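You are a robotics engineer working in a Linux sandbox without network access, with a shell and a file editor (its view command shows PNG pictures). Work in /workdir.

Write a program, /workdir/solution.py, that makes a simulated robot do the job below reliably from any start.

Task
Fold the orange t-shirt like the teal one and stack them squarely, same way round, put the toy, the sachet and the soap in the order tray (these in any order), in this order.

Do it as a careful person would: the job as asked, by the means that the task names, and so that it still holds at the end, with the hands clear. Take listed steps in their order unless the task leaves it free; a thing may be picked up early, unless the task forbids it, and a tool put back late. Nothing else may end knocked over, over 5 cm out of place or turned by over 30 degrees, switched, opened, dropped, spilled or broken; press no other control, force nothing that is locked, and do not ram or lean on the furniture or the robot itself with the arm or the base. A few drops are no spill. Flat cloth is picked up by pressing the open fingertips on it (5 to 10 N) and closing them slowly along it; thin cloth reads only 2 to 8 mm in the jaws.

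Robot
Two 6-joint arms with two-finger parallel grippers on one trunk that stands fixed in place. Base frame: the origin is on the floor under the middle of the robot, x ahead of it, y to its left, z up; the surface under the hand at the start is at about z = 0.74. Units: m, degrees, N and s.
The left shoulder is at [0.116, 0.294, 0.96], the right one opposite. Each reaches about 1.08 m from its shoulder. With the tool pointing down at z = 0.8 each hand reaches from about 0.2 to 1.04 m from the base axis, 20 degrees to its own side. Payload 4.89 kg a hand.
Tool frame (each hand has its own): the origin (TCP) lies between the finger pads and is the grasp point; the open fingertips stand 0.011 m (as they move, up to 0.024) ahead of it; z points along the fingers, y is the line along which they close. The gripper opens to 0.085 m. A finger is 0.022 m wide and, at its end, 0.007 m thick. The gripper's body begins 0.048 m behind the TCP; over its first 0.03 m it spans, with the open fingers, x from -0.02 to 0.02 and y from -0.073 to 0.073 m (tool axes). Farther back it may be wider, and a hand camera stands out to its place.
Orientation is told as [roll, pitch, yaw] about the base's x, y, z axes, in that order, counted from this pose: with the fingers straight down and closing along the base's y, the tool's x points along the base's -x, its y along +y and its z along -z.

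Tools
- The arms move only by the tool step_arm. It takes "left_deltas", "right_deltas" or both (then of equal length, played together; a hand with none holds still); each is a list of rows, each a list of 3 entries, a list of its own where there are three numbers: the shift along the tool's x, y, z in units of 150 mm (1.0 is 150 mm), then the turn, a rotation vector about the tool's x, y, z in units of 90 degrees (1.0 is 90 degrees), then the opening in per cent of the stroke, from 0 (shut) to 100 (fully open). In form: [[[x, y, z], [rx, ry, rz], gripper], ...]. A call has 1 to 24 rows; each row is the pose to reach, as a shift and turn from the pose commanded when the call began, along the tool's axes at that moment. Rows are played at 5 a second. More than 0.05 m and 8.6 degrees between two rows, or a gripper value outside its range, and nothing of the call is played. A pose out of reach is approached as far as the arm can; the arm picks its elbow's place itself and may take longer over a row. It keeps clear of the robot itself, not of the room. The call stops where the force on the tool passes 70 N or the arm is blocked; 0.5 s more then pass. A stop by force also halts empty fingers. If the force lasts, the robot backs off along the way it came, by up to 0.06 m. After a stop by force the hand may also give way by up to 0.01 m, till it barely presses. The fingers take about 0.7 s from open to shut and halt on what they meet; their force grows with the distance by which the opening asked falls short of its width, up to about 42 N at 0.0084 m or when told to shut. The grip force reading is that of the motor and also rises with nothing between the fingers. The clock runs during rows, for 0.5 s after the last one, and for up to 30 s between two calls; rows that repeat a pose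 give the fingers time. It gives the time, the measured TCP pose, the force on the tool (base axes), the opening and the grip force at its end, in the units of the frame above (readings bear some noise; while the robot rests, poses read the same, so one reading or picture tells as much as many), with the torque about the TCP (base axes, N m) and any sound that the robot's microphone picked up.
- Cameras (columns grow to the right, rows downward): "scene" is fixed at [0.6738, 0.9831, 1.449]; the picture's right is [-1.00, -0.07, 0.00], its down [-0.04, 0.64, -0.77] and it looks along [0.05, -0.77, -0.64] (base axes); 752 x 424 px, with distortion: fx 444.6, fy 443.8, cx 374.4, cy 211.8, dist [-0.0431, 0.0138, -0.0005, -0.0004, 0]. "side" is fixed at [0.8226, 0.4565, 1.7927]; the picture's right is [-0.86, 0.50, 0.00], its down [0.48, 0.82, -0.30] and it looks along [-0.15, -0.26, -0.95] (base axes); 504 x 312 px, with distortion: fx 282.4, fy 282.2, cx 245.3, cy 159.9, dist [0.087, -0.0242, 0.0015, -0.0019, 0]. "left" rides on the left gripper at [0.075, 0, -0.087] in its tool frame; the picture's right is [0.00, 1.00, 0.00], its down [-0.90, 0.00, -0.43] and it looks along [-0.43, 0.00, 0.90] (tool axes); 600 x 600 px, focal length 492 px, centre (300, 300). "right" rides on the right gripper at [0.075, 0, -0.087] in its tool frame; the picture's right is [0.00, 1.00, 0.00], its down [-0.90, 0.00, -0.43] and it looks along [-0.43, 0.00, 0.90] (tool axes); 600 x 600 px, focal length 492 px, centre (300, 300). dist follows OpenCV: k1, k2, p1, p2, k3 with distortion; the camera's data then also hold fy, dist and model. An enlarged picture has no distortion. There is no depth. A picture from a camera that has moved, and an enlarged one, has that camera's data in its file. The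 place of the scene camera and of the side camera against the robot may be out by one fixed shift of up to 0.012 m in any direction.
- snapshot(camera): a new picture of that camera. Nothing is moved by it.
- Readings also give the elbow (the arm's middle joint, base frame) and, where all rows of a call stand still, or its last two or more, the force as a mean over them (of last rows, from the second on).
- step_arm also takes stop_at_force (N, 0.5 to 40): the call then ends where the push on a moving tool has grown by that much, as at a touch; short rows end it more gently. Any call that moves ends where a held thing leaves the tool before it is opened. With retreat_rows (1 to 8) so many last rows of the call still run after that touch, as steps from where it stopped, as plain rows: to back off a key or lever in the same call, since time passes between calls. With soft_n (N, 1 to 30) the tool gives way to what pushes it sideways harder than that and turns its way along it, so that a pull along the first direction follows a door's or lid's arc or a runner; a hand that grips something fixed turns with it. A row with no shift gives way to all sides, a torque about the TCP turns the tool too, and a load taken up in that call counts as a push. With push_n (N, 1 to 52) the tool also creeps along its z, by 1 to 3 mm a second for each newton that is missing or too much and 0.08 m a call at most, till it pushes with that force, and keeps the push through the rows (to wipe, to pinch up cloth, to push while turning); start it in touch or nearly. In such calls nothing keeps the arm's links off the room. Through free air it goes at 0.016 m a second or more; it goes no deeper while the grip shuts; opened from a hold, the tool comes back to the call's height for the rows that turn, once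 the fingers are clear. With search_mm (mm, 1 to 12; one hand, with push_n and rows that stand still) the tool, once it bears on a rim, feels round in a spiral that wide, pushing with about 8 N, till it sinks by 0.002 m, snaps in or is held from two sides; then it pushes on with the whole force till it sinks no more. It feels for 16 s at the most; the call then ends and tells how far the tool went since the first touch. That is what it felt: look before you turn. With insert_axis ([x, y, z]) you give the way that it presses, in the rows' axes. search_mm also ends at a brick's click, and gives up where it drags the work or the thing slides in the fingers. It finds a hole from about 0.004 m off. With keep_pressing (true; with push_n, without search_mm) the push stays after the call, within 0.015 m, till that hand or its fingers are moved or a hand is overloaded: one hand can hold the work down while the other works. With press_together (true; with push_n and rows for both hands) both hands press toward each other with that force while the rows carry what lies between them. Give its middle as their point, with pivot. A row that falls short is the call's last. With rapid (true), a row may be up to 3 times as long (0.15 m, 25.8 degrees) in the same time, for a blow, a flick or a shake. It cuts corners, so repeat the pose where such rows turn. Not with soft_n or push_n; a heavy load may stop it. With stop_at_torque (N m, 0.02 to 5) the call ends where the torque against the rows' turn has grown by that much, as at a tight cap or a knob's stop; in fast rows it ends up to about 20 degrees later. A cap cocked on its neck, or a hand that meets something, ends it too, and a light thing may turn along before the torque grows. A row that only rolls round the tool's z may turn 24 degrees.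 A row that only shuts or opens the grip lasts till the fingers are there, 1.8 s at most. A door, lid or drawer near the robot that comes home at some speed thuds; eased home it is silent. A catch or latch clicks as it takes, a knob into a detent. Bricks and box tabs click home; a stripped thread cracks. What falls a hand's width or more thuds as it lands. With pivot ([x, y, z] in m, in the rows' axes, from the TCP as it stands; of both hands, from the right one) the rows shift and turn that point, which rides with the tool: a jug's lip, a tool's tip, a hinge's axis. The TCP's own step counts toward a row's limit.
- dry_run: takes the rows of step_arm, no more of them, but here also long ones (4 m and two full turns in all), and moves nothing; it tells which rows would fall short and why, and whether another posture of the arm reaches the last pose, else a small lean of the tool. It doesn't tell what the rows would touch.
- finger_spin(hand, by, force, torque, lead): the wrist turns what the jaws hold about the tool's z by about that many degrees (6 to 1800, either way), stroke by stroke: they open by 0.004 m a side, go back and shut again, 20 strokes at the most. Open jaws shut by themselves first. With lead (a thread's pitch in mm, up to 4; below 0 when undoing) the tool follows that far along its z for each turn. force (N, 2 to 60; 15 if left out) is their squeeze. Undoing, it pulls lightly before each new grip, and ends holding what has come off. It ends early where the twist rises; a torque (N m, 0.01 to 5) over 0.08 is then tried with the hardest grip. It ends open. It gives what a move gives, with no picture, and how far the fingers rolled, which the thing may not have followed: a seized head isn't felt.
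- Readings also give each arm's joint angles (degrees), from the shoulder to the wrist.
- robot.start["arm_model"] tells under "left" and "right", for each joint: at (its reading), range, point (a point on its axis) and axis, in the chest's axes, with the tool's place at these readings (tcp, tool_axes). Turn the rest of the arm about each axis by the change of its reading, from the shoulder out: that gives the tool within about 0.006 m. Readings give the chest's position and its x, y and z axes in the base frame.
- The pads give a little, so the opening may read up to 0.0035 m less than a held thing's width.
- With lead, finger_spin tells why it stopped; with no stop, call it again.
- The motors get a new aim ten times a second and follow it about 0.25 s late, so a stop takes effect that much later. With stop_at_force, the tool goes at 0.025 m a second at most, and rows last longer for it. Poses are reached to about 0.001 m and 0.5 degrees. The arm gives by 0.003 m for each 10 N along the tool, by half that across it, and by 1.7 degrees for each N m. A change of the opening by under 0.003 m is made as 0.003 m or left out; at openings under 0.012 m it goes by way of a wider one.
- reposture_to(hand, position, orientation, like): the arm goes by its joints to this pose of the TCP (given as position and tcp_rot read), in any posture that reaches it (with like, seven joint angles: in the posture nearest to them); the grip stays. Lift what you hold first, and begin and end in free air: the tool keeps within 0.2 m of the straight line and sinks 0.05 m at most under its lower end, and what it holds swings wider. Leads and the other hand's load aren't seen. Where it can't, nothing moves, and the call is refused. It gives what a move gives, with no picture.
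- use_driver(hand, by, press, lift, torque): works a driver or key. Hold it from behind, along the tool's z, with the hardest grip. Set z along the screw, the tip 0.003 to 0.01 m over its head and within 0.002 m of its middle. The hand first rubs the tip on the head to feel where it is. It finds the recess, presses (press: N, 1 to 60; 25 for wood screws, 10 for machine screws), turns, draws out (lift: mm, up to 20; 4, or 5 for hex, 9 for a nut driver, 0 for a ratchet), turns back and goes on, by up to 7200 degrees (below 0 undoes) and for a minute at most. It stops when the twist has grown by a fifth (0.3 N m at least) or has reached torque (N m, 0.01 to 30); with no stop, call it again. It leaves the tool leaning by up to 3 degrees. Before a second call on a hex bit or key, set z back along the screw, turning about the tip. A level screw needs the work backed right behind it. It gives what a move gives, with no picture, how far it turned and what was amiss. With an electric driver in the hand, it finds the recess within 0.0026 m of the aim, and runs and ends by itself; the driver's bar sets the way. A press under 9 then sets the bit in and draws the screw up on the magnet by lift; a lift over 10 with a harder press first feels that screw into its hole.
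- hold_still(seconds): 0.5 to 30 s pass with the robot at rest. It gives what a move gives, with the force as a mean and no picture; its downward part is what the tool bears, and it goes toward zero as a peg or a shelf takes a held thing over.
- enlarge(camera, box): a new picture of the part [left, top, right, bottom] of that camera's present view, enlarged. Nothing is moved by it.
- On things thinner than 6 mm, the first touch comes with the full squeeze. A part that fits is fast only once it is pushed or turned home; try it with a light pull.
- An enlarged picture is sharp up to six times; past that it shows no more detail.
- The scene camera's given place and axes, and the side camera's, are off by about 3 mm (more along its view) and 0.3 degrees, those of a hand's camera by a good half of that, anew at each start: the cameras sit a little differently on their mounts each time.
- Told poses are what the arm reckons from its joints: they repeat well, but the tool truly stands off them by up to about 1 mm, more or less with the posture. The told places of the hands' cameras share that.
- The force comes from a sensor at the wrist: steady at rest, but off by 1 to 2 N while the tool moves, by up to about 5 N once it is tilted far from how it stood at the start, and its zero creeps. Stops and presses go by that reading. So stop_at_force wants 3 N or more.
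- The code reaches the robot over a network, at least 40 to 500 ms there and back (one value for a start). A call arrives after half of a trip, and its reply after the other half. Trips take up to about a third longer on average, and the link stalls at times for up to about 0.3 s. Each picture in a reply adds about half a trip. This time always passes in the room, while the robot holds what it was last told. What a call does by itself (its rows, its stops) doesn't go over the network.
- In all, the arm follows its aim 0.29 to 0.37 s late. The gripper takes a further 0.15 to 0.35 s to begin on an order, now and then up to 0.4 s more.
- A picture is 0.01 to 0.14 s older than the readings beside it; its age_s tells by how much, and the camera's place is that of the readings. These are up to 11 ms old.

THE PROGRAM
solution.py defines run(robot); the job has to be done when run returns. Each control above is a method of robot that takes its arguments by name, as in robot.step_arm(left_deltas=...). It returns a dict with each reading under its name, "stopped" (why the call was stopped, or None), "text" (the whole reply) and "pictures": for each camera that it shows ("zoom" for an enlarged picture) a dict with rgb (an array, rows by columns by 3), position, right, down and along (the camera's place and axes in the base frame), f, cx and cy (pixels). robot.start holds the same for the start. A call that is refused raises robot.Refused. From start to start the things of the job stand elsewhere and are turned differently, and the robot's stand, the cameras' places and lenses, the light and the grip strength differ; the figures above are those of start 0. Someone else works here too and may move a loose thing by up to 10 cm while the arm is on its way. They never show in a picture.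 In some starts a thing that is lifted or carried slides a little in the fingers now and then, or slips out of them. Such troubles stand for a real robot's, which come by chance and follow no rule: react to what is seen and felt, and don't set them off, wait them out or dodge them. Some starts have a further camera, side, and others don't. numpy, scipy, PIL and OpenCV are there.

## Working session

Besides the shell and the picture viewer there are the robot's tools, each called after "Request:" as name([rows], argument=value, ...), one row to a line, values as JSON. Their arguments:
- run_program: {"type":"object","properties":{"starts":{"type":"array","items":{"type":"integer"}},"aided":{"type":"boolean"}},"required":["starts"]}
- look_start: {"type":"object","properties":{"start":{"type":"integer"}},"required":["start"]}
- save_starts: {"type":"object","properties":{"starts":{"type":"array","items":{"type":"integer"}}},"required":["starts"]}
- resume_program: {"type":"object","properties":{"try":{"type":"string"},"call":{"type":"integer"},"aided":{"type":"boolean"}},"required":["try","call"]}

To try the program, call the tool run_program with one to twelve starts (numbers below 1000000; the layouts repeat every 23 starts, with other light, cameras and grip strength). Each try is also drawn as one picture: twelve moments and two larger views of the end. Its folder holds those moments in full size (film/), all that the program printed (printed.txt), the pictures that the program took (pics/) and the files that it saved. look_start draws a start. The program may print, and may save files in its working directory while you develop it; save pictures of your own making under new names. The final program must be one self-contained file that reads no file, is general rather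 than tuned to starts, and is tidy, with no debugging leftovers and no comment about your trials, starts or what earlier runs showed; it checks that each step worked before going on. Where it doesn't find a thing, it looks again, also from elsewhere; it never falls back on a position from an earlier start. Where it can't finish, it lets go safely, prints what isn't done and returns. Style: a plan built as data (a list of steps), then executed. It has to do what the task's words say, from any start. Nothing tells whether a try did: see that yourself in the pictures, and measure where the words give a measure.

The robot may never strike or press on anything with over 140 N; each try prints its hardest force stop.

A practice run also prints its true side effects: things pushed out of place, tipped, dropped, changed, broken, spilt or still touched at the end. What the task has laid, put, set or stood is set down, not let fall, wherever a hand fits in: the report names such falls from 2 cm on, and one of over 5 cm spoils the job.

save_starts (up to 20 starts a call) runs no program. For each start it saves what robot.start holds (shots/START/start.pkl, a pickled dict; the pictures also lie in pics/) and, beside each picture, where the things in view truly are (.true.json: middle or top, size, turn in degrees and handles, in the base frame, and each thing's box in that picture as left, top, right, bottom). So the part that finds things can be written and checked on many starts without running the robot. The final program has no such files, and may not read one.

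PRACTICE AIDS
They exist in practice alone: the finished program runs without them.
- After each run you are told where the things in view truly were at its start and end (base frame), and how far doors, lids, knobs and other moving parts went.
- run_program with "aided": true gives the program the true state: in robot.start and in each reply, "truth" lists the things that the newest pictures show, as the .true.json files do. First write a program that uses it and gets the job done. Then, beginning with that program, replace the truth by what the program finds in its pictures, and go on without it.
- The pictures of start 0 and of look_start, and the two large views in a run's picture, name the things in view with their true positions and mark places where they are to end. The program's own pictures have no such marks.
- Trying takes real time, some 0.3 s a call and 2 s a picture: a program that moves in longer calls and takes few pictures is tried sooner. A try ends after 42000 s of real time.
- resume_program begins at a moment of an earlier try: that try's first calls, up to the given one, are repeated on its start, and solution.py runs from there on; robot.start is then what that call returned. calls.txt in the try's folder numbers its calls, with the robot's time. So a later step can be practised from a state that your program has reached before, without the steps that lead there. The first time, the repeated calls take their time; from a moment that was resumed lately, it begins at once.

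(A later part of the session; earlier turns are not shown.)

```bash
cd /workdir; cat src/a_core.py src/c_hands.py
```

```text
"""Folds the orange t-shirt, stacks it on the teal one, and puts the soap, the sachet and the toy in the order tray."""

import itertools
import math
from collections import namedtuple
from functools import partial

import cv2
import numpy as np
from scipy import ndimage, optimize
from scipy.spatial.transform import Rotation

HANDS = ("left", "right")
SIDE = {"left": 1.0, "right": -1.0}
OTHER = {"left": "right", "right": "left"}
DOWN = np.diag([-1.0, 1.0, -1.0])
UP = np.array([0.0, 0.0, 1.0])
TABLE = 0.74
STROKE = 0.085
MIN_STRETCH, MAX_STRETCH = 0.2, 0.808


class Trouble(Exception):
    """A step could not be done."""


# ---------------------------------------------------------------- geometry

def vec(*values):
    return np.array(values, float)


def at(xy, z):
    return vec(xy[0], xy[1], z)


def unit(v):
    return np.asarray(v, float) / max(np.linalg.norm(v), 1e-9)


def way(degrees):
    return vec(math.cos(math.radians(degrees)), math.sin(math.radians(degrees)))


def bearing(v):
    return math.degrees(math.atan2(v[1], v[0]))


def wrap(degrees, period=360.0):
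    return (degrees + period / 2) % period - period / 2


def across(v):
    return vec(-v[1], v[0])


def tipped(yaw, lean):
    """Tool axes (for many, too): fingers down, turned by yaw, then tipped along a level vector of degrees."""
    yaw, lean = np.asarray(yaw, float), np.asarray(lean, float)
    tip = Rotation.from_rotvec(lean[..., [1, 0, 0]] * vec(1, -1, 0), degrees=True)
    return (tip * Rotation.from_rotvec(yaw[..., None] * UP, degrees=True)).as_matrix() @ DOWN


def tool(yaw=0.0, pitch=0.0):
    return tipped(yaw, pitch * way(yaw))


def tips_ahead(opening):
    """How far the fingertips stand ahead of the TCP at an opening given in per cent."""
    swing = 0.0376 - STROKE * (1 - opening / 100) / 2
    return math.sqrt(0.0571 ** 2 - swing ** 2) - 0.0325


def tcp_over(tips, axes, opening):
    """TCP position that centres the fingertips on a point, with their lowest edge at its height."""
    sag = 0.009 * np.abs(axes[..., 2, 0]) + (STROKE * opening / 200 + 0.003) * np.abs(axes[..., 2, 1])
    return tips - tips_ahead(opening) * axes[..., 2] + np.asarray(sag)[..., None] * UP


def shoulder(hand):
    return vec(0.06, 0.42 * SIDE[hand], 0.96)


def outward(hand, position):
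    return bearing(position[:2] - shoulder(hand)[:2])


class Posture:
    """How an arm stands for each of a number of tool poses: whether it reaches, and balls that cover it."""

    UPPER_ARM, FOREARM = 0.425, 0.392
    RADII = np.array([0.014, 0.02, 0.026] * 2 + [0.03] * 2 + [0.045] * 4 + [0.047] * 3 + [0.046, 0.05, 0.055] + [0.06] * 4)

    def __init__(self, hand, position, axes, opening=100.0):
        position, axes, side = np.reshape(position, (-1, 3)), np.reshape(axes, (-1, 3, 3)), SIDE[hand]
        wrist = position - 0.242 * axes[..., 2] - shoulder(hand)
        angle = np.arctan2(wrist[:, 1], wrist[:, 0]) + side * np.arcsin(0.134 / np.maximum(np.hypot(*wrist.T[:2]), 0.135))
        ahead = np.stack([np.cos(angle), np.sin(angle), 0 * angle], 1)
        outer = side * np.cross(UP, ahead)
        link = side * np.cross(axes[..., 2], outer)
        bend = np.linalg.norm(link, axis=1)
        joint = wrist - 0.1 * link / np.maximum(bend, 1e-6)[:, None]
        run, rise = np.sum(joint * ahead, 1), joint[:, 2]
        self.stretch = np.hypot(run, rise)
        self.roll = np.degrees(np.arctan2(np.sum(link * axes[..., 1], 1), -np.sum(link * axes[..., 0], 1)))
        self.reached = (self.stretch > MIN_STRETCH) & (self.stretch <= MAX_STRETCH) & (bend > 0.5) & (np.abs(self.roll) < 168)

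        cosine = (self.UPPER_ARM ** 2 + self.stretch ** 2 - self.FOREARM ** 2) / (2 * self.UPPER_ARM * self.stretch)
        slope = np.arctan2(rise, run) + np.arccos(np.clip(cosine, -1, 1))
        elbow = self.UPPER_ARM * (np.cos(slope)[:, None] * ahead + np.sin(slope)[:, None] * UP)
        arm = ([joint + shift * outer for shift in (-0.02, 0.06, 0.135)] +
               [(1 - part) * (joint + 0.134 * outer) + part * elbow - 0.007 * outer for part in (0.2, 0.45, 0.7, 1.0)] +
               [part * elbow - 0.138 * outer for part in (1.0, 0.7, 0.4)])
        half = STROKE * opening / 200
        gripper = np.array([(0, s * y, z) for s in (1, -1) for y, z in ((half + 0.004, 0.008), (half + 0.02, -0.028), (0.05, -0.063))] +
                           [(0.075, y, -0.1) for y in (0.02, -0.02)] + [(0, 0, -back) for back in (0.1, 0.15, 0.2, 0.25)])
        self.balls = np.concatenate([position[:, None] + gripper @ axes.transpose(0, 2, 1), shoulder(hand) + np.stack(arm, 1)], 1)
        room = self.balls[..., 2] - self.RADII - TABLE
        self.fits = self.reached & (np.hypot(*wrist.T[:2]) > 0.25) & (room[:, 6:8].min(1) > 0.014) & (room[:, 8:].min(1) > 0.04)


def gap_between(left, right):
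    """Free distance between the two arms, given the balls of their postures."""
    squares = np.sum(left ** 2, -1)[..., :, None] + np.sum(right ** 2, -1)[..., None, :] - 2 * left @ np.swapaxes(right, -1, -2)
    return np.min(np.sqrt(np.maximum(squares, 0)) - Posture.RADII[:, None] - Posture.RADII, axis=(-1, -2))


def reaches(hand, position, axes):
    return Posture(hand, position, axes).reached[0]


def within_reach(hand, position, axes):
    """The position, shifted toward the shoulder or away from it as far as the arm needs."""
    for _ in range(3):
        stretch = Posture(hand, position, axes).stretch[0]
        excess = stretch - np.clip(stretch, MIN_STRETCH - 0.003, MAX_STRETCH + 0.003)
        position = position - excess * at(way(outward(hand, position)), 0.0)
    return position


def wrist_turn(hand, start, goal):
    """Rotation vector from one pose to another, the way round that the wrist allows."""
    turn = Rotation.from_matrix(start[1].T @ goal[1]).as_rotvec()
    roll = np.diff(Posture(hand, [start[0], goal[0]], [start[1], goal[1]]).roll)[0]
    if abs(turn[2]) > 0.5 and abs(roll - math.degrees(turn[2])) > 180:
        return turn - 2 * math.pi * unit(turn)
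    return turn


# ---------------------------------------------------------------- arms

class Arms:
    """Moves the two hands through base-frame waypoints (position, axes, opening)."""

    def __init__(self, robot):
        self.robot = robot
        self.position, self.axes, self.width, self.force = {}, {}, {}, {}
        self.read(robot.start)
        self.opening = {h: 0.0 if self.width[h] < 0.02 else min(100.0, 100 * self.width[h] / STROKE) for h in HANDS}

    def read(self, reply):
        self.reply = reply
        for h in HANDS:
            self.position[h] = np.array(reply[h + "_position"], float)
            self.axes[h] = Rotation.from_euler("xyz", reply[h + "_tcp_rot"], degrees=True).as_matrix() @ DOWN
            self.width[h] = reply[h + "_width"]
            self.force[h] = np.array(reply[h + "_contact_force"], float)

    def pose(self, hand):
        return self.position[hand], self.axes[hand], self.opening[hand]

    def row(self, hand, pose):
        own = self.axes[hand].T
        shift = own @ (pose[0] - self.position[hand]) / 0.15
        turn = Rotation.from_matrix(own @ pose[1]).as_rotvec(degrees=True) / 90
        return [shift.tolist(), turn.tolist(), float(np.clip(pose[2], 0, 100))]

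    def rows_through(self, routes, step, swing):
        """Poses row by row. The hands pass their waypoints together; a fourth entry asks for so many rows."""
        now = {h: self.pose(h) for h in routes}
        poses = {h: [] for h in routes}
        for k in range(max(map(len, routes.values()))):
            count, goal, turn = 1, {}, {}
            for h, route in routes.items():
                point = (tuple(route[k]) if k < len(route) else ()) + (None,) * 4
                goal[h] = tuple(old if new is None else new for old, new in zip(now[h], point))
                turn[h] = wrist_turn(h, now[h], goal[h])
                count = max(count, point[3] or 1, math.ceil(np.linalg.norm(goal[h][0] - now[h][0]) / step),
                            math.ceil(math.degrees(np.linalg.norm(turn[h])) / swing))
            for h in routes:
                for part in np.arange(1, count + 1) / count:
                    axes = now[h][1] @ Rotation.from_rotvec(part * turn[h]).as_matrix()
                    position = within_reach(h, now[h][0] + part * (goal[h][0] - now[h][0]), axes)
                    poses[h].append((position, axes, now[h][2] + part * (goal[h][2] - now[h][2])))
            now = goal
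        return poses

    def move(self, routes, step=0.046, swing=7.8, **options):
        """Plays the routes; returns why the robot stopped early, or None."""
        poses = self.rows_through(routes, step, swing)
        if step > 0.046 or swing > 7.8:
            options["rapid"] = True
        total = len(next(iter(poses.values())))
        size = math.ceil(total / math.ceil(total / 24))
        for first in range(0, total, size):
            part = {h: rows[first:first + size] for h, rows in poses.items()}
            deltas = {h + "_deltas": [self.row(h, pose) for pose in rows] for h, rows in part.items()}
            self.read(self.robot.step_arm(**deltas, **options))
            if self.reply["stopped"]:
                return self.reply["stopped"]
            for h, rows in part.items():
                self.opening[h] = rows[-1][2]
            if any(np.linalg.norm(self.position[h] - rows[-1][0]) > 0.035 for h, rows in part.items()):
                return "the arm fell short"
        return None

    def hurry(self, routes):
        """Moves empty hands quickly through free air: together, or one after the other where they would meet."""
        parts = [routes]
        if len(routes) == 2:
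            poses = self.rows_through(routes, 0.05, 11.0)
            left, right = (Posture(h, *zip(*(pose[:2] for pose in [self.pose(h)] + poses[h]))).balls for h in HANDS)
            gaps = gap_between(left[:, None], right[None])
            least = [np.diagonal(gaps).min(), min(gaps[:, 0].min(), gaps[-1].min()), min(gaps[0].min(), gaps[:, -1].min())]
            orders = [parts] + [[{h: routes[h]} for h in hands] for hands in (HANDS, HANDS[::-1])]
            parts = orders[int(np.argmax(np.minimum(least, 0.02)))]
        for part in parts:
            why = self.move(part, step=0.10, swing=22.0)
            if why:
                return why
        return None

    def picture(self, camera):
        return self.robot.snapshot(camera=camera)["pictures"][camera]


# ---------------------------------------------------------------- pictures

def project(picture, points):
    """Pixel columns, rows and depths of base-frame points."""
    offset = np.asarray(points, np.float32) - picture["position"].astype(np.float32)
    depth = offset @ picture["along"].astype(np.float32)
    x, y = (offset @ picture[k].astype(np.float32) / np.maximum(depth, 1e-3) for k in ("right", "down"))
    if "dist" in picture:
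        k1, k2, p1, p2, k3 = picture["dist"]
        r2 = np.minimum(x * x + y * y, 2.0)
        gain = 1 + r2 * (k1 + r2 * (k2 + r2 * k3))
        x, y = (x * gain + 2 * p1 * x * y + p2 * (r2 + 2 * x * x), y * gain + p1 * (r2 + 2 * y * y) + 2 * p2 * x * y)
    return picture["cx"] + picture["f"] * x, picture["cy"] + picture.get("fy", picture["f"]) * y, depth


class Grid:
    """A level raster over the table: rows run along x, columns along y."""

    def __init__(self, low, high, cell):
        self.low, self.cell = vec(*low), cell
        self.shape = tuple(int((b - a) / cell) for a, b in zip(low, high))
        self.xy = (self.low + cell * np.stack(np.indices(self.shape), -1)).astype(np.float32)

    def index(self, points):
        return (np.asarray(points) - self.low) / self.cell

    def place(self, indices):
        return self.low + self.cell * np.asarray(indices, float)

    def view(self, picture, z, image=None):
        """The picture (or an image of its size) as it falls on the plane at height z, and where it covers."""
        image = picture["rgb"] if image is None else image
        u, v, depth = project(picture, np.dstack([self.xy, np.full(self.shape, z, np.float32)]))
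        seen = (depth > 0.02) & (u > 1) & (v > 1) & (u < image.shape[1] - 1) & (v < image.shape[0] - 1)
        u, v = (np.where(seen, c - 0.5, -9).astype(np.float32) for c in (u, v))
        return cv2.remap(image, u, v, cv2.INTER_LINEAR), seen


# Hue range in degrees, least saturation and least brightness (0 to 1).
COLOURS = {
    "orange": (13, 35, 0.42, 0.08),
    "teal": (160, 200, 0.33, 0.12),
    "toy": (-16, 10, 0.50, 0.12),
    "soap": (115, 160, 0.35, 0.12),
    "sachet": (245, 295, 0.25, 0.12),
    "tray": (39, 64, 0.50, 0.12),
}


def coloured(rgb, name):
    low, high, saturation, brightness = COLOURS[name]
    hsv = cv2.cvtColor(cv2.GaussianBlur(rgb.astype(np.float32) / 255, (0, 0), 0.8), cv2.COLOR_RGB2HSV)
    return ((hsv[..., 0] - low) % 360 <= high - low) & (hsv[..., 1] > saturation) & (hsv[..., 2] > brightness)


def disc(radius):
    size = 2 * max(1, int(round(radius))) + 1
    return cv2.getStructuringElement(cv2.MORPH_ELLIPSE, (size, size))


def morph(mask, operation, radius):
    return cv2.morphologyEx(mask.astype(np.uint8), operation, disc(radius)) > 0


def largest(mask):
    labels, count = ndimage.label(mask)
    if count == 0:
        return mask
    return labels == 1 + np.argmax(np.bincount(labels.ravel())[1:])


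def outline(grid, mask):
    contours, _ = cv2.findContours(mask.astype(np.uint8), cv2.RETR_EXTERNAL, cv2.CHAIN_APPROX_NONE)
    return grid.place(max(contours, key=len)[:, 0, ::-1])


# ---------------------------------------------------------------- two hands on the cloth

HOVER = 0.085
CLEARANCE = 0.025
SOFT_GRIP = 11.0
SNAG = 15.0
UPRIGHT = vec(0.0, 0.0)
LEANS = np.array([UPRIGHT] + [size * way(d) for size in (5, 10, 15, 20, 26, 32, 40, 48, 56, 64, 72) for d in range(0, 360, 20)])


class Options:
    """Ways for one hand to have its fingertips at a place, cheapest first, without those that the arm cannot take."""

    def __init__(self, hand, tips, opening, yaws, leans, costs, rise=0.0):
        axes = tipped(yaws, leans)
        positions = tcp_over(tips, axes, opening)
        low, raised = (Posture(hand, positions + height * UP, axes, opening) for height in (0.0, rise))
        order = [i for i in np.argsort(costs) if low.fits[i] and raised.reached[i]][:120]
        self.yaws, self.leans, self.costs = yaws[order], leans[order], costs[order]
        self.balls = np.stack([low.balls[order], raised.balls[order]], 1)


def choose(options):
    """For each hand the yaw and lean that cost least and keep the arms clear of each other; None if there are none."""
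    if not all(len(own.costs) for own in options.values()):
        return None
    picks = {h: 0 for h in options}
    if len(options) == 2:
        left, right, least = options["left"], options["right"], math.inf
        for i, own in enumerate(left.costs):
            count = np.searchsorted(right.costs, least - own)
            if count == 0:
                break
            clear = np.flatnonzero(gap_between(left.balls[i], right.balls[:count]).min(1) > CLEARANCE)
            if len(clear):
                least, picks = own + right.costs[clear[0]], {"left": i, "right": clear[0]}
        if least == math.inf:
            return None
    return {h: (options[h].yaws[i], options[h].leans[i]) for h, i in picks.items()}


class CornerPinch:
    """Takes the cloth a little way in from a corner, with the jaws closing across the corner."""

    JAWS_ACROSS, SKEWS = 0, (0, 15, -15, 30, -30, 45, -45, 60, -60)

    def __init__(self, point, out, inset, opening, tilt=0.0):
        self.point, self.out, self.inset, self.opening, self.height = point, out, inset, opening, 0.0015
        self.yaw, self.lean, self.wish = None, None, -tilt * out

    def spot(self):
        return self.point - self.inset * self.out

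    def grip(self):
        """The point of the cloth that comes to be between the fingertips."""
        return self.spot()

    def pose(self, rise=0.0):
        axes = tipped(self.yaw, self.lean)
        return tcp_over(at(self.spot(), TABLE + self.height + rise), axes, self.opening), axes, self.opening

    def closing(self):
        return [(None, None, 0.0)]

    def deepen(self):
        self.inset += 0.004
        self.height -= 0.0007

    def options(self, hand, turn):
        """The ways to take the cloth here if the hand is then to turn by so many degrees."""
        tips = at(self.spot(), TABLE + self.height)
        skew, flip, pitch = np.array(list(itertools.product(self.SKEWS, (0, 180), range(-45, 46, 5))), float).T
        ahead = outward(hand, tips) + 9 * SIDE[hand]
        twist = wrap(bearing(self.out) + self.JAWS_ACROSS + flip + skew - ahead)
        facing = np.array([way(yaw) for yaw in ahead + twist])
        leans = self.wish + (pitch - facing @ self.wish)[:, None] * facing
        costs = ((2 * skew / max(self.SKEWS)) ** 2 + np.sum((leans - self.wish) ** 2, 1) / 20 ** 2
                 + (np.maximum(np.abs(twist), np.abs(twist + turn)) / 155) ** 6)
        return Options(hand, tips, self.opening, ahead + twist, leans, costs, HOVER)

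    def rim_near(self, cloth, lane):
        """How far beyond the expected point the rim runs in a lane through it."""
        offsets = np.zeros((0, 2)) if cloth.rim is None else cloth.rim - self.point
        beyond = offsets @ self.out
        close = (np.abs(beyond) < 0.028) & (np.abs(offsets @ across(self.out)) < lane)
        if not close.any():
            raise Trouble("the shirt is not where it was seen")
        return beyond[close].max()

    def adjust(self, cloth):
        """Moves the pinch to where a close picture shows its place."""
        self.rim_near(cloth, 0.02)
        tips = [t.point for t in cloth.tips() if np.linalg.norm(t.point - self.point) < 0.018 and t.out @ self.out > 0.6]
        self.point = min(tips or [self.point], key=lambda point: np.linalg.norm(point - self.point))


class EdgePinch(CornerPinch):
    """Takes a bite of an edge: the inner finger pins the cloth, the outer one gathers it along the table."""

    JAWS_ACROSS, SKEWS = 90, (0, 10, -10, 20, -20)

    def __init__(self, cloth, through, out, bite, thickness, tilt=0.0):
        offsets = cloth.rim - through
        lane = np.abs(offsets @ across(out)) < 0.01
        if not lane.any():
            raise Trouble("an edge of the shirt is not where it should be")
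        gape = bite + 0.007
        opening = 100 * gape / math.cos(math.radians(tilt)) / STROKE
        super().__init__(through + (offsets[lane] @ out).max() * out, out, bite - gape / 2, opening, tilt)
        self.bite, self.thickness, self.height = bite, thickness, 0.0

    def grip(self):
        return self.point - (self.bite - 0.003) * self.out

    def closing(self):
        axes, route = tipped(self.yaw, self.lean), [(None, None, None)]
        for part in (0.2, 0.4, 0.6, 0.8, 1.0):
            tips = at(self.spot() + part * (self.grip() - self.spot()), TABLE + self.height + part ** 3 * self.thickness / 2)
            route.append((tcp_over(tips, axes, (1 - part) * self.opening), axes, (1 - part) * self.opening))
        return route + [(None, None, 0.0)]

    def deepen(self):
        self.height -= 0.0007

    def adjust(self, cloth):
        self.point = self.point + self.rim_near(cloth, 0.01) * self.out


def plan_pinches(pinches, turns=None):
    """Gives both pinches a yaw and a lean that the arms reach without meeting; returns whether there are any."""
    chosen = choose({h: pinches[h].options(h, turns[h] if turns else 0.0) for h in HANDS})
    for h in chosen or ():
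        pinches[h].yaw, pinches[h].lean = chosen[h]
    return chosen is not None


def heading_of(places):
    """Bearing from the right hand's place to the left hand's."""
    return 90 + wrap(bearing(places["left"] - places["right"]) - 90)


def spots_of(pinches):
    return {h: pinches[h].spot() for h in HANDS}


def bar(centre, height, heading, span):
    """Fingertip places at the two ends of a level line."""
    return {h: at(centre + SIDE[h] * span / 2 * way(heading), TABLE + height) for h in HANDS}


def ways_to_hold(tips, yaws, wishes, before):
    """Yaws and leans for shut hands at these places: as wished and as before, as far as reach and clearance allow."""
    options = {}
    for h in tips:
        ahead = outward(h, tips[h]) + 9 * SIDE[h]
        yaw = ahead + np.clip(yaws[h] - ahead, -155, 155)
        leans = np.vstack([wishes[h], before[h], LEANS])
        costs = np.sum((leans - wishes[h]) ** 2 + 0.5 * (leans - before[h]) ** 2, 1)
        options[h] = Options(h, tips[h], 0.0, np.full(len(leans), yaw), leans, costs)
    return choose(options)


def holding(tips, yaws, wishes, before):
    chosen = ways_to_hold(tips, yaws, wishes, before)
    if chosen is None:
        raise Trouble("the arms cannot carry the shirt there")
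    return chosen


def shut_at(tips, yaw, lean):
    axes = tipped(yaw, lean)
    return tcp_over(tips, axes, 0.0), axes, 0.0


def holders(arms, thickness=0.0006):
    """The hands that are shut on cloth."""
    return [h for h in HANDS if arms.opening[h] < 1 and arms.width[h] > thickness]


class Hold:
    """Both hands with the cloth in them."""

    def __init__(self, arms, pinches):
        self.arms, self.pinches = arms, pinches
        self.grips = {h: pinches[h].grip() for h in HANDS}
        self.yaws, self.leans, self.wishes = ({h: getattr(pinches[h], key) for h in HANDS} for key in ("yaw", "lean", "wish"))

    def tips(self):
        return {h: self.arms.position[h] + tips_ahead(0.0) * self.arms.axes[h][:, 2] for h in HANDS}

    def carry(self, *stations, turns=None, lean=None, **options):
        """Moves the fingertips through the stations, turning and leaning evenly, and checks that both still hold."""
        routes, first = {h: [] for h in HANDS}, dict(self.wishes)
        for k, tips in enumerate(stations, 1):
            for h in HANDS:
                self.yaws[h] += turns[h] / len(stations) if turns else 0.0
                self.wishes[h] = first[h] if lean is None else first[h] + (lean - first[h]) * k / len(stations)
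            for h, (yaw, own) in holding(tips, self.yaws, self.wishes, self.leans).items():
                self.leans[h] = own
                routes[h].append(shut_at(tips[h], yaw, own))
        why = self.arms.move(routes, **options)
        if why and "stop_at_force" not in options:
            raise Trouble("the hands were stopped (%s)" % why)
        if holders(self.arms) != list(HANDS):
            raise Trouble("the shirt slipped out of a hand")

    def swing_to(self, tips, turns, **options):
        """Brings the fingertips to these places by shifting and turning the line between them."""
        start, end = (np.append(sum(ends.values()) / 2, (heading_of(ends), np.linalg.norm((ends["left"] - ends["right"])[:2])))
                      for ends in (self.tips(), tips))
        start[2] = max(start[2], TABLE + 0.08)
        slope = (tips["left"][2] - tips["right"][2]) / 2
        stations = []
        for part in np.linspace(0.0, 1.0, 6):
            x, y, z, heading, span = start + part * (end - start)
            stations.append({h: place + part * slope * SIDE[h] * UP for h, place in bar(vec(x, y), z - TABLE, heading, span).items()})
        self.carry(*stations, turns=turns, lean=UPRIGHT, **options)

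    def let_go(self, sweep=UPRIGHT):
        """Opens the hands and draws them back, first along the cloth by a sweep."""
        arms = self.arms
        arms.move({h: [(None, None, max(42.0, self.pinches[h].opening))] for h in HANDS})
        swept = {h: arms.position[h] + at(sweep, 0.004) for h in HANDS}
        arms.move({h: [(swept[h], None, None, 2)] * int(sweep.any()) + [(swept[h] + 0.045 * UP - 0.04 * arms.axes[h][:, 2],)] for h in HANDS})


def take(arms, pinches, tries):
    """Looks at both places once more from close by, then pinches the cloth there."""
    hover = {h: pinches[h].pose(HOVER) for h in HANDS}
    if arms.hurry({h: [(hover[h][0] - 0.05 * hover[h][1][:, 2], *hover[h][1:]), hover[h]] for h in HANDS}):
        raise Trouble("the hands did not get to the shirt")
    empty, snagged = HANDS, ()
    for attempt in range(tries):
        if attempt:
            arms.move({h: [(None, None, pinches[h].opening)] for h in empty})
            arms.move({h: [pinches[h].pose(HOVER)] for h in empty})
        for h in empty:
            pinch = pinches[h]
            pinch.adjust(Cloth(arms.picture(h), Grid(pinch.point - 0.06, pinch.point + 0.06, 0.0005), TABLE + 0.004))
            if h in snagged:
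                pinch.height += 0.0015
            elif attempt:
                pinch.deepen()
            log("pinch", h, pinch.point, "yaw", pinch.yaw, "lean", pinch.lean)
        stopped = arms.move({h: [pinches[h].pose(rise) for rise in (0.04, 0.008, 0.0)] + pinches[h].closing() for h in empty})
        snagged = [h for h in empty if stopped or np.linalg.norm(arms.force[h][:2]) > SNAG]
        for _ in range(0 if snagged else 2):
            soft = [h for h in holders(arms) if arms.reply[h + "_grasp_force"] < SOFT_GRIP]
            if soft:
                arms.move({h: [(None, None, 100 * (arms.width[h] + 0.011) / STROKE), (None, None, 0.0)] for h in soft})
        empty = [h for h in HANDS if h in snagged or h not in holders(arms, 0.0015)]
        if not empty:
            return Hold(arms, pinches)
    raise Trouble("the fingers did not catch the cloth")


def open_hands(arms, hands=HANDS):
    """Opens the hands just enough to let go of anything and draws them back."""
    arms.move({h: [(None, None, np.clip(100 * (arms.width[h] + 0.007) / STROKE, 38.0, 100.0))] for h in hands})
    arms.move({h: [(arms.position[h] - 0.05 * arms.axes[h][:, 2],)] for h in hands})
```

```bash
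cd /workdir; cat src/b_boxes.py src/b_cloth.py src/d_eyes.py
```

```text
# ---------------------------------------------------------------- solid things in pictures

PILE_TOP = TABLE + 0.04
PILE_HALF = vec(0.122, 0.1075)

# Length and width of a thing, and the heights over the table between which its colour shows.
SHAPES = {
    "teal": (0.235, 0.210, 0.027, 0.035),
    "tray": (0.150, 0.150, 0.003, 0.035),
    "toy": (0.068, 0.031, 0.008, 0.014),
    "sachet": (0.060, 0.042, 0.004, 0.014),
    "soap": (0.062, 0.038, 0.002, 0.021),
}


class Box:
    """The rectangle round a footprint."""

    def __init__(self, points):
        centre, size, angle = cv2.minAreaRect(np.asarray(points, np.float32))
        self.centre, self.length, self.width = vec(*centre), max(size), min(size)
        self.yaw = wrap(angle if size[0] >= size[1] else angle + 90, 180)

    def corners(self):
        along, aside = way(self.yaw) * self.length / 2, across(way(self.yaw)) * self.width / 2
        return self.centre + np.array([along + aside, along - aside, -along - aside, -along + aside])

    def misfit(self, name):
        length, width = SHAPES[name][:2]
        return max(abs(self.length / length - 1), abs(self.width / width - 1))


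def cast(picture, pixels, z):
    """Where the rays through these pixels of a hand camera meet the plane at height z."""
    x, y = (pixels[:, 0] - picture["cx"]) / picture["f"], (pixels[:, 1] - picture["cy"]) / picture["f"]
    rays = picture["along"] + x[:, None] * picture["right"] + y[:, None] * picture["down"]
    reach = (z - picture["position"][2]) / np.minimum(rays[:, 2], -0.05)
    return (picture["position"] + reach[:, None] * rays)[:, :2].astype(np.float32)


def find_box(picture, name, tolerance, base=TABLE):
    """The patch of a thing's colour whose footprint comes closest to its size, or None."""
    gap = 0.007 * picture["f"] / (picture["position"][2] - base)
    mask = morph(morph(coloured(picture["rgb"], name), cv2.MORPH_OPEN, 1), cv2.MORPH_CLOSE, gap)
    boxes = []
    for contour in cv2.findContours(mask.astype(np.uint8), cv2.RETR_EXTERNAL, cv2.CHAIN_APPROX_SIMPLE)[0]:
        if cv2.contourArea(contour) > 60:
            pixels = cv2.convexHull(contour)[:, 0] + 0.5
            low, high = (cv2.convexHull(1000 * cast(picture, pixels, base + z)) for z in SHAPES[name][2:])
            area, footprint = cv2.intersectConvexConvex(low, high)
            if area > 0:
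                boxes.append(Box(footprint[:, 0] / 1000))
    best = min(boxes, key=lambda box: box.misfit(name), default=None)
    return best if best and best.misfit(name) < tolerance else None


def collar_marks(picture, box, heading):
    """How strongly the seams of a collar show at that end of the teal shirt."""
    grid = Grid(box.centre - 0.15, box.centre + 0.15, 0.001)
    rgb, _ = grid.view(picture, PILE_TOP)
    shade = np.log(rgb.max(2).astype(np.float32) + 8)
    lines = cv2.GaussianBlur(shade, (0, 0), 5) - cv2.GaussianBlur(shade, (0, 0), 1.5)
    run, aside = (grid.xy - box.centre) @ way(heading), (grid.xy - box.centre) @ across(way(heading))
    patch = morph(coloured(rgb, "teal"), cv2.MORPH_ERODE, 12) & (run > 0.04) & (run < 0.088) & (np.abs(aside) < 0.055)
    return np.sqrt(np.mean(lines[patch] ** 2)) if patch.any() else 0.0


# ---------------------------------------------------------------- cloth in pictures

class Tip:
    """A pointed corner of the cloth's outline."""

    def __init__(self, point, out, angle, quality, index):
        self.point, self.out, self.angle, self.quality, self.index = point, out, angle, quality, index


class Cloth:
    """The shirt as one picture shows it, drawn on a level raster."""

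    STEP = 0.002

    def __init__(self, picture, grid, z):
        self.grid = grid
        self.rgb, self.seen = grid.view(picture, z)
        share, _ = grid.view(picture, z, coloured(picture["rgb"], "orange").astype(np.float32))
        self.plain = largest(morph(share > 0.5, cv2.MORPH_OPEN, 0.002 / grid.cell))
        self.mask = ndimage.binary_fill_holes(morph(self.plain, cv2.MORPH_CLOSE, 0.002 / grid.cell))
        self.area = self.mask.sum() * grid.cell ** 2
        self.rim = self.even_rim() if self.area > 2e-4 else None

    def even_rim(self):
        """The outline, counter-clockwise and evenly spaced."""
        rim = ndimage.gaussian_filter1d(outline(self.grid, self.mask), 1.5, axis=0, mode="wrap")
        if cv2.contourArea(rim.astype(np.float32), oriented=True) < 0:
            rim = rim[::-1]
        rim = np.vstack([rim, rim[:1]])
        run = np.concatenate([[0], np.cumsum(np.linalg.norm(np.diff(rim, axis=0), axis=1))])
        return np.stack([np.interp(np.arange(0, run[-1], self.STEP), run, c) for c in rim.T], 1)

    def creases(self):
        """How steeply the shading changes, per centimetre, inside the cloth."""
        inside = morph(self.plain, cv2.MORPH_ERODE, 0.003 / self.grid.cell).astype(np.float32)
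        sigma = 0.003 / self.grid.cell
        shade = np.log(self.rgb[..., 0].astype(np.float32) + 8)
        shade = cv2.GaussianBlur(shade * inside, (0, 0), sigma) / (cv2.GaussianBlur(inside, (0, 0), sigma) + 1e-6)
        return np.hypot(*np.gradient(shade)) * 0.01 / self.grid.cell, inside > 0

    def tips(self, arm=10):
        """Corners of the outline; crisp corners of smooth cloth get the best quality."""
        rim, count = self.rim, len(self.rim)
        ahead, behind = np.roll(rim, -arm, 0) - rim, np.roll(rim, arm, 0) - rim
        angle = np.degrees(np.arctan2(ahead[:, 0] * behind[:, 1] - ahead[:, 1] * behind[:, 0],
                                      np.sum(ahead * behind, 1))) % 360
        steep, inside = self.creases()
        found = []
        for i in np.flatnonzero((angle == ndimage.minimum_filter1d(angle, 2 * arm + 1, mode="wrap")) & (angle < 135)):
            sides = [rim[(i + s * np.arange(2, arm + 1)) % count] for s in (1, -1)]
            ways = [unit(side[-1] - side[0]) for side in sides]
            opening = math.degrees(math.acos(np.clip(ways[0] @ ways[1], -1, 1)))
            out = -unit(unit(ahead[i]) + unit(behind[i]))
            close = rim[(i + np.arange(-3, 4)) % count]
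            point = close[np.argmax(close @ out)]
            near = inside & (np.linalg.norm(self.grid.xy - (point - 0.01 * out), axis=2) < 0.022)
            rough = np.sqrt(np.mean(steep[near] ** 2)) if near.any() else 1.0
            quality = np.clip((135 - opening) / 40, 0, 1) * np.clip(1.25 - 4 * rough, 0.15, 1)
            found.append(Tip(point, out, opening, quality, i))
        return found

    def print_area(self):
        """Area of the picture on the shirt's front that shows."""
        holes = morph(self.mask & ~self.plain, cv2.MORPH_OPEN, 0.002 / self.grid.cell)
        return holes.sum() * self.grid.cell ** 2

    def overhang(self, a, b):
        """How far the cloth reaches past the line through two points, on its lesser side."""
        beyond = (self.rim - a) @ across(unit(b - a))
        return max(0.0, min(beyond.max(), -beyond.min()))

    def follow(self, tip, sense, length):
        """The outline from a tip on, in one sense, for a length."""
        return self.rim[(tip.index + sense * np.arange(int(length / self.STEP) + 1)) % len(self.rim)]

    def between(self, a, b):
        """Sense and length of the shorter way along the outline from one tip to another."""
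        steps = (b.index - a.index + len(self.rim) // 2) % len(self.rim) - len(self.rim) // 2
        return (1 if steps > 0 else -1), abs(steps) * self.STEP

    def profile(self, tip, sense, length):
        """Run along, and depth inside, the chord of a stretch of the outline."""
        path = self.follow(tip, sense, length) - tip.point
        along = unit(path[-1])
        return path @ along, path @ across(along) * sense

    def is_flank(self, cuff, hem):
        """Whether the outline runs from a cuff's upper corner along cuff and side seam to the hem's corner."""
        span = np.linalg.norm(hem.point - cuff.point)
        sense, length = self.between(cuff, hem)
        if not 0.30 < span < 0.41 or length > 1.4 * span or self.overhang(cuff.point, hem.point) > 0.03:
            return False
        run, depth = self.profile(cuff, sense, length)
        sleeve, armpit, body = (run > 0.03) & (run < 0.075), (run > 0.06) & (run < 0.17), run > span - 0.08
        notch = depth[armpit].max()
        return (max(depth[sleeve].min() + 0.02, depth[body].max() + 0.012, depth.max() - 0.004, 0.035) < notch < 0.12
                and depth[run > 0.17].min() > -0.012)

    def is_shoulders(self, cuff, collar):
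        """Whether the outline runs from a cuff's upper corner over shoulder and neck to the far collar point."""
        span = np.linalg.norm(collar.point - cuff.point)
        sense, length = self.between(cuff, collar)
        if not 0.26 < span < 0.37 or not 0.30 < length < 0.43:
            return False
        run, depth = self.profile(cuff, sense, 0.18)
        if run[-1] < 0.165 or depth.max() > 0.007:
            return False
        _, bulge = self.profile(cuff, sense, length)
        _, armpit = self.profile(cuff, -sense, 0.24)
        _, neck = self.profile(collar, -sense, 0.115)
        return bulge.min() < -0.02 and armpit[10:85].max() > 0.018 and neck.max() > 0.0075

    def collar(self, toward):
        """The two collar points at the end that faces a direction, or None."""
        hull = np.sort(cv2.convexHull(self.rim.astype(np.float32), returnPoints=False)[:, 0])
        for i, j in zip(hull, np.roll(hull, -1)):
            chord = self.rim[j] - self.rim[i]
            notch = (self.rim[np.arange(i, i + (j - i) % len(self.rim)) % len(self.rim)] - self.rim[i]) @ across(unit(chord))
            if 0.07 < np.linalg.norm(chord) < 0.145 and -across(unit(chord)) @ toward > 0.9 and 0.006 < notch.max() < 0.04:
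                return self.rim[[i, j]]
        return None

    def side(self, origin, along, out, start, end):
        """The straight line that best follows one side: a point of it, its direction, and how far the side strays."""
        run, reach = (self.rim - origin) @ along, (self.rim - origin) @ out
        marks = np.arange(start, end, 0.005)
        found = np.array([(t, reach[np.abs(run - t) < 0.004].max()) for t in marks if np.any(np.abs(run - t) < 0.004)])
        if len(found) < max(3, len(marks) // 2):
            raise Trouble("a side of the shirt is not where it should be")
        line = optimize.least_squares(lambda p: p[0] + p[1] * found[:, 0] - found[:, 1],
                                      [np.median(found[:, 1]), 0.0], loss="soft_l1", f_scale=0.002)
        return origin + line.x[0] * out, unit(along + line.x[1] * out), np.abs(line.fun).max()

    def farthest(self, direction):
        return self.rim[np.argmax(self.rim @ direction)]

    def middle(self):
        return (self.rim.min(0) + self.rim.max(0)) / 2


# ---------------------------------------------------------------- looking for things

CAMERA_PLACE = vec(0.075, 0.0, -0.087)
CAMERA_ALONG = unit(vec(-0.43, 0.0, 0.90))
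CAMERA_SLANT = 25.5
LOOKOUTS = [(0.75, 0.33), (0.55, 0.40), (0.95, 0.30), (0.75, 0.60), (0.75, 0.05), (0.40, 0.15), (0.95, -0.10)]


def viewing(hand, target, distance, yaw=None):
    """A pose from which the hand's camera sees a point from as steeply above as the arm allows."""
    for slant in np.arange(0.0, 61.0, 5.0):
        axes = tool(outward(hand, target) if yaw is None else yaw, slant - CAMERA_SLANT)
        position = target - axes @ (distance * CAMERA_ALONG + CAMERA_PLACE)
        if reaches(hand, position, axes):
            break
    return position, axes, 100.0


def clear_of_table(arms, hand, height=0.13):
    """A first waypoint straight up, for a hand that stands low."""
    position = arms.position[hand]
    return [(at(position, TABLE + height),)] if position[2] < TABLE + height - 0.02 else []


def look_at(arms, xy, distance):
    """A picture of a place on the table, taken by the left hand."""
    arms.hurry({"left": clear_of_table(arms, "left") + [viewing("left", at(xy, TABLE), distance)]})
    return arms.picture("left")


def search(arms, name, hint=None):
    """Finds a thing roughly: where it was last seen, or else from one lookout after another."""
    for xy in ([] if hint is None else [hint]) + LOOKOUTS:
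        box = find_box(look_at(arms, xy, 0.55), name, 0.45)
        if box:
            return box
    raise Trouble("the %s is nowhere to be seen" % name)


def measure(arms, name, distance, hint=None):
    """Finds a thing and looks at it squarely from close by; returns its footprint and that picture."""
    for _ in range(4):
        hint = search(arms, name).centre if hint is None else hint
        picture = look_at(arms, hint, distance)
        box = find_box(picture, name, 0.45)
        if box and box.misfit(name) < 0.2 and np.linalg.norm(box.centre - hint) < 0.1 * distance:
            return box, picture
        hint = (box or search(arms, name, hint)).centre
    raise Trouble("the %s cannot be made out clearly" % name)
```

```bash
cd /workdir; cat src/e_open.py
```

```text
# ---------------------------------------------------------------- opening the shirt

# The shirt's pattern: how far its points lie from the middle line, and how far from the hem.
LENGTH = 0.465
HEM_HALF, CUFF_HALF = 0.173, 0.264
CUFF_RUN = 0.355
FLANK_SLANT = 14.3
FOLD_HALF = 0.102
DRAG_SKEW = 9.0
WORK = Grid((0.15, -0.85), (1.3, 0.35), 0.001)


class Frame:
    """Axes on the table: the run goes along the shirt toward its collar, the reach across it."""

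    def __init__(self, origin, along, out):
        self.origin, self.along, self.out = origin, along, out

    def place(self, run, reach):
        return self.origin + run * self.along + reach * self.out

    def read(self, points):
        return (points - self.origin) @ self.along, (points - self.origin) @ self.out


def park(job, hand):
    """A route to where a hand is out of the other's way."""
    return clear_of_table(job.arms, hand) + [(vec(job.near + 0.04, job.left - 0.12 + 0.3 * SIDE[hand], 1.09), tool(), 100)]


def find_pile(job):
    """Measures where the teal shirt lies and which way its collar points."""
    box, picture = measure(job.arms, "teal", 0.5, job.pile.origin if job.pile else None)
    heading = max((box.yaw + turn for turn in (0, 90, 180, 270)),
                  key=lambda heading: collar_marks(picture, box, heading) + 0.005 * math.cos(math.radians(heading)))
    job.pile = Frame(box.centre, way(heading), across(way(heading)))
    log("PILE", box.centre, heading)
    return box


def find_room(job):
    """Marks out the free part of the table, to the right of the pile."""
    job.arms.hurry({"right": park(job, "right")})
    front, right = find_pile(job).corners().min(0)
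    job.edge, job.near, job.left = front - 0.03, np.clip(front + 0.01, 0.48, 0.64), min(right - 0.06, 0.12)


def look_at_shirt(job, height=0.003):
    """The whole shirt as the right hand sees it from high up."""
    arms, aim = job.arms, vec(min(job.near + 0.05, 0.62), job.left - 0.28)
    others = [aim + vec(0.0, -0.3), aim + vec(-0.12, 0.15)]
    for _ in range(4):
        arms.hurry({"right": clear_of_table(arms, "right") + [(at(aim, TABLE + 0.59), tool(), 100)], "left": park(job, "left")})
        cloth = Cloth(arms.picture("right"), WORK, TABLE + height)
        if cloth.area < 0.008:
            aim = others.pop(0) if others else aim
        elif cloth.area > 0.05 and abs(cloth.middle()[1] - aim[1]) > 0.09 and -0.6 < cloth.middle()[1] < 0.0:
            aim = vec(aim[0], cloth.middle()[1])
        else:
            break
    if cloth.area < 0.008:
        raise Trouble("the orange shirt is nowhere to be seen")
    log("LOOK area", cloth.area, "print", cloth.print_area() * 1e4)
    return cloth


def look_at_heap(job, cloth):
    """A closer look, for a shirt that lies in a heap."""
    tips = at(cloth.middle() - vec(0.02, 0.0), TABLE + 0.29)
    axes = next((axes for axes in (tipped(0.0, lean * way(outward("right", tips))) for lean in np.arange(0.0, 40.0, 2.5))
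                 if reaches("right", tips, axes)), None)
    if axes is None:
        return cloth
    job.arms.hurry({"right": [(tips + 0.02 * UP, axes, 100)], "left": [(vec(0.55, 0.42, 1.08),)]})
    closer = Cloth(job.arms.picture("right"), WORK, TABLE + 0.003)
    return closer if closer.area > 0.6 * cloth.area else cloth


def look_at_pile(job):
    """What the left hand sees of the orange shirt on the pile and round it."""
    arms, centre = job.arms, job.pile.origin
    arms.hurry({"right": [(arms.position["right"] + 0.04 * UP,)] + park(job, "right"),
                "left": [(arms.position["left"] + 0.04 * UP,), (np.maximum(arms.position["left"], (0.4, 0.3, TABLE + 0.28)),)]})
    return Cloth(look_at(arms, centre, 0.5), Grid(centre - 0.25, centre + 0.25, 0.001), PILE_TOP + 0.014)


def lay_in_lane(job):
    """Lifts the cloth that the hands hold and lays it out on the free part of the table."""
    arms, hands = job.arms, holders(job.arms)
    for free in set(HANDS) - set(hands):
        arms.hurry({free: [(arms.position[free] + 0.05 * UP, None, 100), (vec(job.near + 0.05, 0.5 * SIDE[free] - 0.1, 1.1), tool())]})
    span = np.linalg.norm((arms.position["left"] - arms.position["right"])[:2]) if len(hands) == 2 else 0.0
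    yaws = {h: outward(h, arms.position[h]) + 9 * SIDE[h] - Posture(h, *arms.pose(h)).roll[0] for h in hands}
    upright = {h: UPRIGHT for h in hands}
    route = {h: [(at(arms.position[h], max(arms.position[h][2], TABLE + 0.3)),)] for h in hands}
    for x, height in ((job.near, 0.42), (min(job.near + 0.38, 0.9), 0.02)):
        tips = bar(vec(x, job.left - 0.25), height, 90, span)
        for h, chosen in holding({h: tips[h] for h in hands}, yaws, upright, upright).items():
            route[h].append(shut_at(tips[h], *chosen))
    arms.move(route, swing=14)


def fetch(job, cloth):
    """Pinches the shirt with one hand, away from its rim and from the pile's, and brings it to the free part of the table."""
    arms = job.arms
    run, reach = job.pile.read(cloth.grid.xy)
    off_rim = np.abs(np.maximum(np.abs(run) - PILE_HALF[0], np.abs(reach) - PILE_HALF[1]))
    score = np.minimum(ndimage.distance_transform_edt(cloth.mask) * cloth.grid.cell, 0.05) + np.minimum(off_rim, 0.04) + run / 100
    spot = cloth.grid.place(np.unravel_index(np.argmax(score * cloth.mask), score.shape))
    hand = "left" if spot[1] > 0 else "right"
    axes = tipped(*holding({hand: at(spot, TABLE)}, {hand: outward(hand, spot)}, {hand: UPRIGHT}, {hand: UPRIGHT})[hand])
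    low = tcp_over(at(spot, TABLE), axes, 50.0)
    arms.hurry({hand: [(low + 0.11 * UP, axes, 50.0)], OTHER[hand]: park(job, OTHER[hand])})
    arms.move({hand: [(low,)]}, stop_at_force=5)
    arms.move({hand: [(None, None, 0.0, 6), (None, None, 0.0)]})
    if not holders(arms):
        raise Trouble("the fingers did not catch the cloth")
    lay_in_lane(job)
    open_hands(arms)


def just_tried(job, *tips):
    return sum(any(np.linalg.norm(tip.point - place) < 0.06 for place in job.tried) for tip in tips)


def keeps_face(cloth, left, right):
    """Whether the same face stays up when the cloth is dragged away from the robot by these two points."""
    return (cloth.grid.xy[cloth.mask].mean(0) - right) @ across(left - right) > 0


def front_is_up(cloth):
    """The picture on the front shows unless the cloth lies doubled over it."""
    return cloth.print_area() > 0.5e-4 or cloth.area < 0.125


def flank_holds(job, cloth, tips, hand):
    """Cuff and hem corner of one side, the cuff for the given hand; first those that lay the shirt on its front."""
    def merit(pair):
        cuff, hem = pair
        return cuff.quality + hem.quality + 2 * (keeps_face(cloth, cuff.point, hem.point) != front_is_up(cloth))

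    flanks = [(a, b) for a, b in itertools.permutations(tips, 2) if cloth.area > 0.10
              and min(a.quality, b.quality) > 0.15 and just_tried(job, a, b) < 2 and cloth.is_flank(a, b)]
    for cuff, hem in sorted(flanks, key=merit, reverse=True):
        yield "flank", hand, {hand: cuff, OTHER[hand]: hem}


def shoulder_holds(job, cloth, tips, hand):
    """A cuff, for the given hand, and the far collar point."""
    pairs = [(a, b) for a, b in itertools.permutations(tips, 2) if just_tried(job, a, b) < 2 and cloth.is_shoulders(a, b)]
    for cuff, collar in sorted(pairs, key=lambda pair: -pair[0].quality - pair[1].quality):
        yield "shoulders", hand, {hand: cuff, OTHER[hand]: collar}


def corner_holds(job, cloth, tips):
    """Any two corners: the crisper, the farther apart and the more on one side of the cloth, the better."""
    def merit(pair):
        a, b = pair
        return (sum(min(t.quality, 0.45) / 0.45 for t in pair) + 5 * min(np.linalg.norm(a.point - b.point), 0.3)
                - 40 * cloth.area * cloth.overhang(a.point, b.point) - (0.0, 0.1, 1.0)[just_tried(job, a, b)]
                - abs(wrap(bearing(a.point - b.point) - 90)) / 600 - (a.point[0] + b.point[0]) / 4)

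    pairs = [(a, b) for a, b in itertools.permutations(tips, 2) if np.linalg.norm(a.point - b.point) > 0.14]
    for left, right in sorted(pairs, key=merit, reverse=True):
        yield "corners", None, {"left": left, "right": right}


def choose_hold(job, cloth):
    """The most useful pair of corners that both hands can take, as pinches, and the way to lay the shirt out by them; or None."""
    tips = [tip for tip in cloth.tips() if tip.point[0] > job.edge]
    log("tips", [(np.round(t.point, 3).tolist(), round(t.angle), round(float(t.quality), 2)) for t in tips])
    for kind, cuff_hand, corners in itertools.chain(
            flank_holds(job, cloth, tips, "left"), shoulder_holds(job, cloth, tips, "left"), shoulder_holds(job, cloth, tips, "right"),
            flank_holds(job, cloth, tips, "right"), corner_holds(job, cloth, tips)):
        pinches = {h: CornerPinch(corners[h].point, corners[h].out, 0.015, 40.0) for h in HANDS}
        heading = heading_of(spots_of(pinches))
        if abs(heading - 90) > 120:
            continue
        if kind == "flank":
            slant = -FLANK_SLANT if keeps_face(cloth, corners["left"].point, corners["right"].point) else FLANK_SLANT
            turns = {h: 90 + SIDE[cuff_hand] * (slant - 6) - heading for h in HANDS}
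            lay = partial(drape, turns=turns, cuff_hand=cuff_hand)
        else:
            turns = {h: wrap(90 * SIDE[h] - bearing(pinches[h].out)) for h in HANDS}
            lay = partial(spread, turns=turns, kind=kind)
        if plan_pinches(pinches, turns):
            log("HOLD", kind + str(cuff_hand)[0], [p.point.round(3).tolist() for p in pinches.values()], [round(p.yaw) for p in pinches.values()], turns)
            return pinches, lay
    return None


def spread(job, hold, turns, kind):
    """Lifts the shirt, draws it taut between the hands and lays it out away from the robot."""
    depth = 0.45 if kind == "shoulders" else 0.42
    y = job.left - (0.25 if kind == "shoulders" else 0.30)
    end = vec(min(job.near + depth - 0.03, 0.97), y)
    start = vec(end[0] - depth - 0.09, y)
    hold.swing_to(bar(start, depth, 90, max(np.linalg.norm(hold.grips["left"] - hold.grips["right"]) - 0.02, 0.2)), turns, swing=14)
    hold.carry(bar(start, depth, 90, 0.6), stop_at_force=3.5)
    span = np.linalg.norm(np.subtract(*hold.tips().values())) - 0.015
    log("taut", span)
    hold.carry(bar(start + vec(0.01, 0.0), depth - 0.02, 90, span), bar((start + end) / 2, depth / 2, 90, span), bar(end, 0.011, 90, span))
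    hold.let_go()
    job.tried = [tips[:2] for tips in bar(end, 0.0, 90, span).values()]


def drape(job, hold, turns, cuff_hand):
    """Lays the shirt out by one side and brings that side back over it; with the collar to the left, that is the first fold.

    It is dragged aslant, toward its hem, so that the collar trails and comes to lie flat."""
    hem_hand, along = OTHER[cuff_hand], way(90 * SIDE[cuff_hand])
    frame = Frame(vec(job.near + FOLD_HALF + CUFF_HALF, job.left - 0.015 - LENGTH / 2) - LENGTH / 2 * along, along, way(0))
    run = {cuff_hand: CUFF_RUN + 0.002, hem_hand: 0.01}
    flap = {cuff_hand: CUFF_HALF - FOLD_HALF - 0.014, hem_hand: HEM_HALF - FOLD_HALF - 0.011}
    laid = {cuff_hand: flap[cuff_hand] - 0.016, hem_hand: flap[hem_hand] - 0.002}
    flat = {h: frame.place(run[h], flap[h]) + vec(0.0, 0.005 * SIDE[h]) for h in HANDS}

    def dragged(height, short, skew=DRAG_SKEW):
        pull = way(-skew * SIDE[cuff_hand])
        higher = {h: (flat[h] - flat[cuff_hand]) @ pull for h in HANDS}
        return {h: at(flat[h] - (short + 0.6 * higher[h]) * pull, TABLE + height + higher[h]) for h in HANDS}

    def folded(part, height):
        return {h: at(frame.place(run[h], -part * laid[h]), TABLE + 0.013 + height * flap[h]) for h in HANDS}

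    hold.swing_to(dragged(0.53, 0.66), turns, swing=14)
    hold.carry(dragged(0.40, 0.51), dragged(0.27, 0.32), dragged(0.14, 0.15), dragged(0.14, 0.11, 0.0))
    hold.carry(folded(0.0, 0.8), folded(0.55, 0.52), folded(0.9, 0.18), folded(1.0, 0.0), step=0.035)
    hold.let_go()
    job.tried = [tips[:2] for tips in folded(1.0, 0.0).values()]
    if cuff_hand == "left":
        job.frame, job.leeway = frame, job.leeway + 0.06


def lay_out(job):
    """Takes the shirt by the best two corners that show and lays it out; by cuff and hem, that makes the first fold too."""
    job.frame = None
    if job.near_pile:
        cloth = look_at_pile(job)
        job.near_pile = np.sum(cloth.mask & (cloth.grid.xy[..., 1] > job.left + 0.04)) * cloth.grid.cell ** 2 > 0.003
        if job.near_pile:
            return fetch(job, cloth)
    cloth = look_at_shirt(job)
    chosen = choose_hold(job, look_at_heap(job, cloth) if cloth.area < 0.055 else cloth)
    if chosen is None:
        return fetch(job, cloth)
    pinches, lay = chosen
    job.tried = [pinch.point for pinch in pinches.values()]
    return lay(job, take(job.arms, pinches, 2))
```

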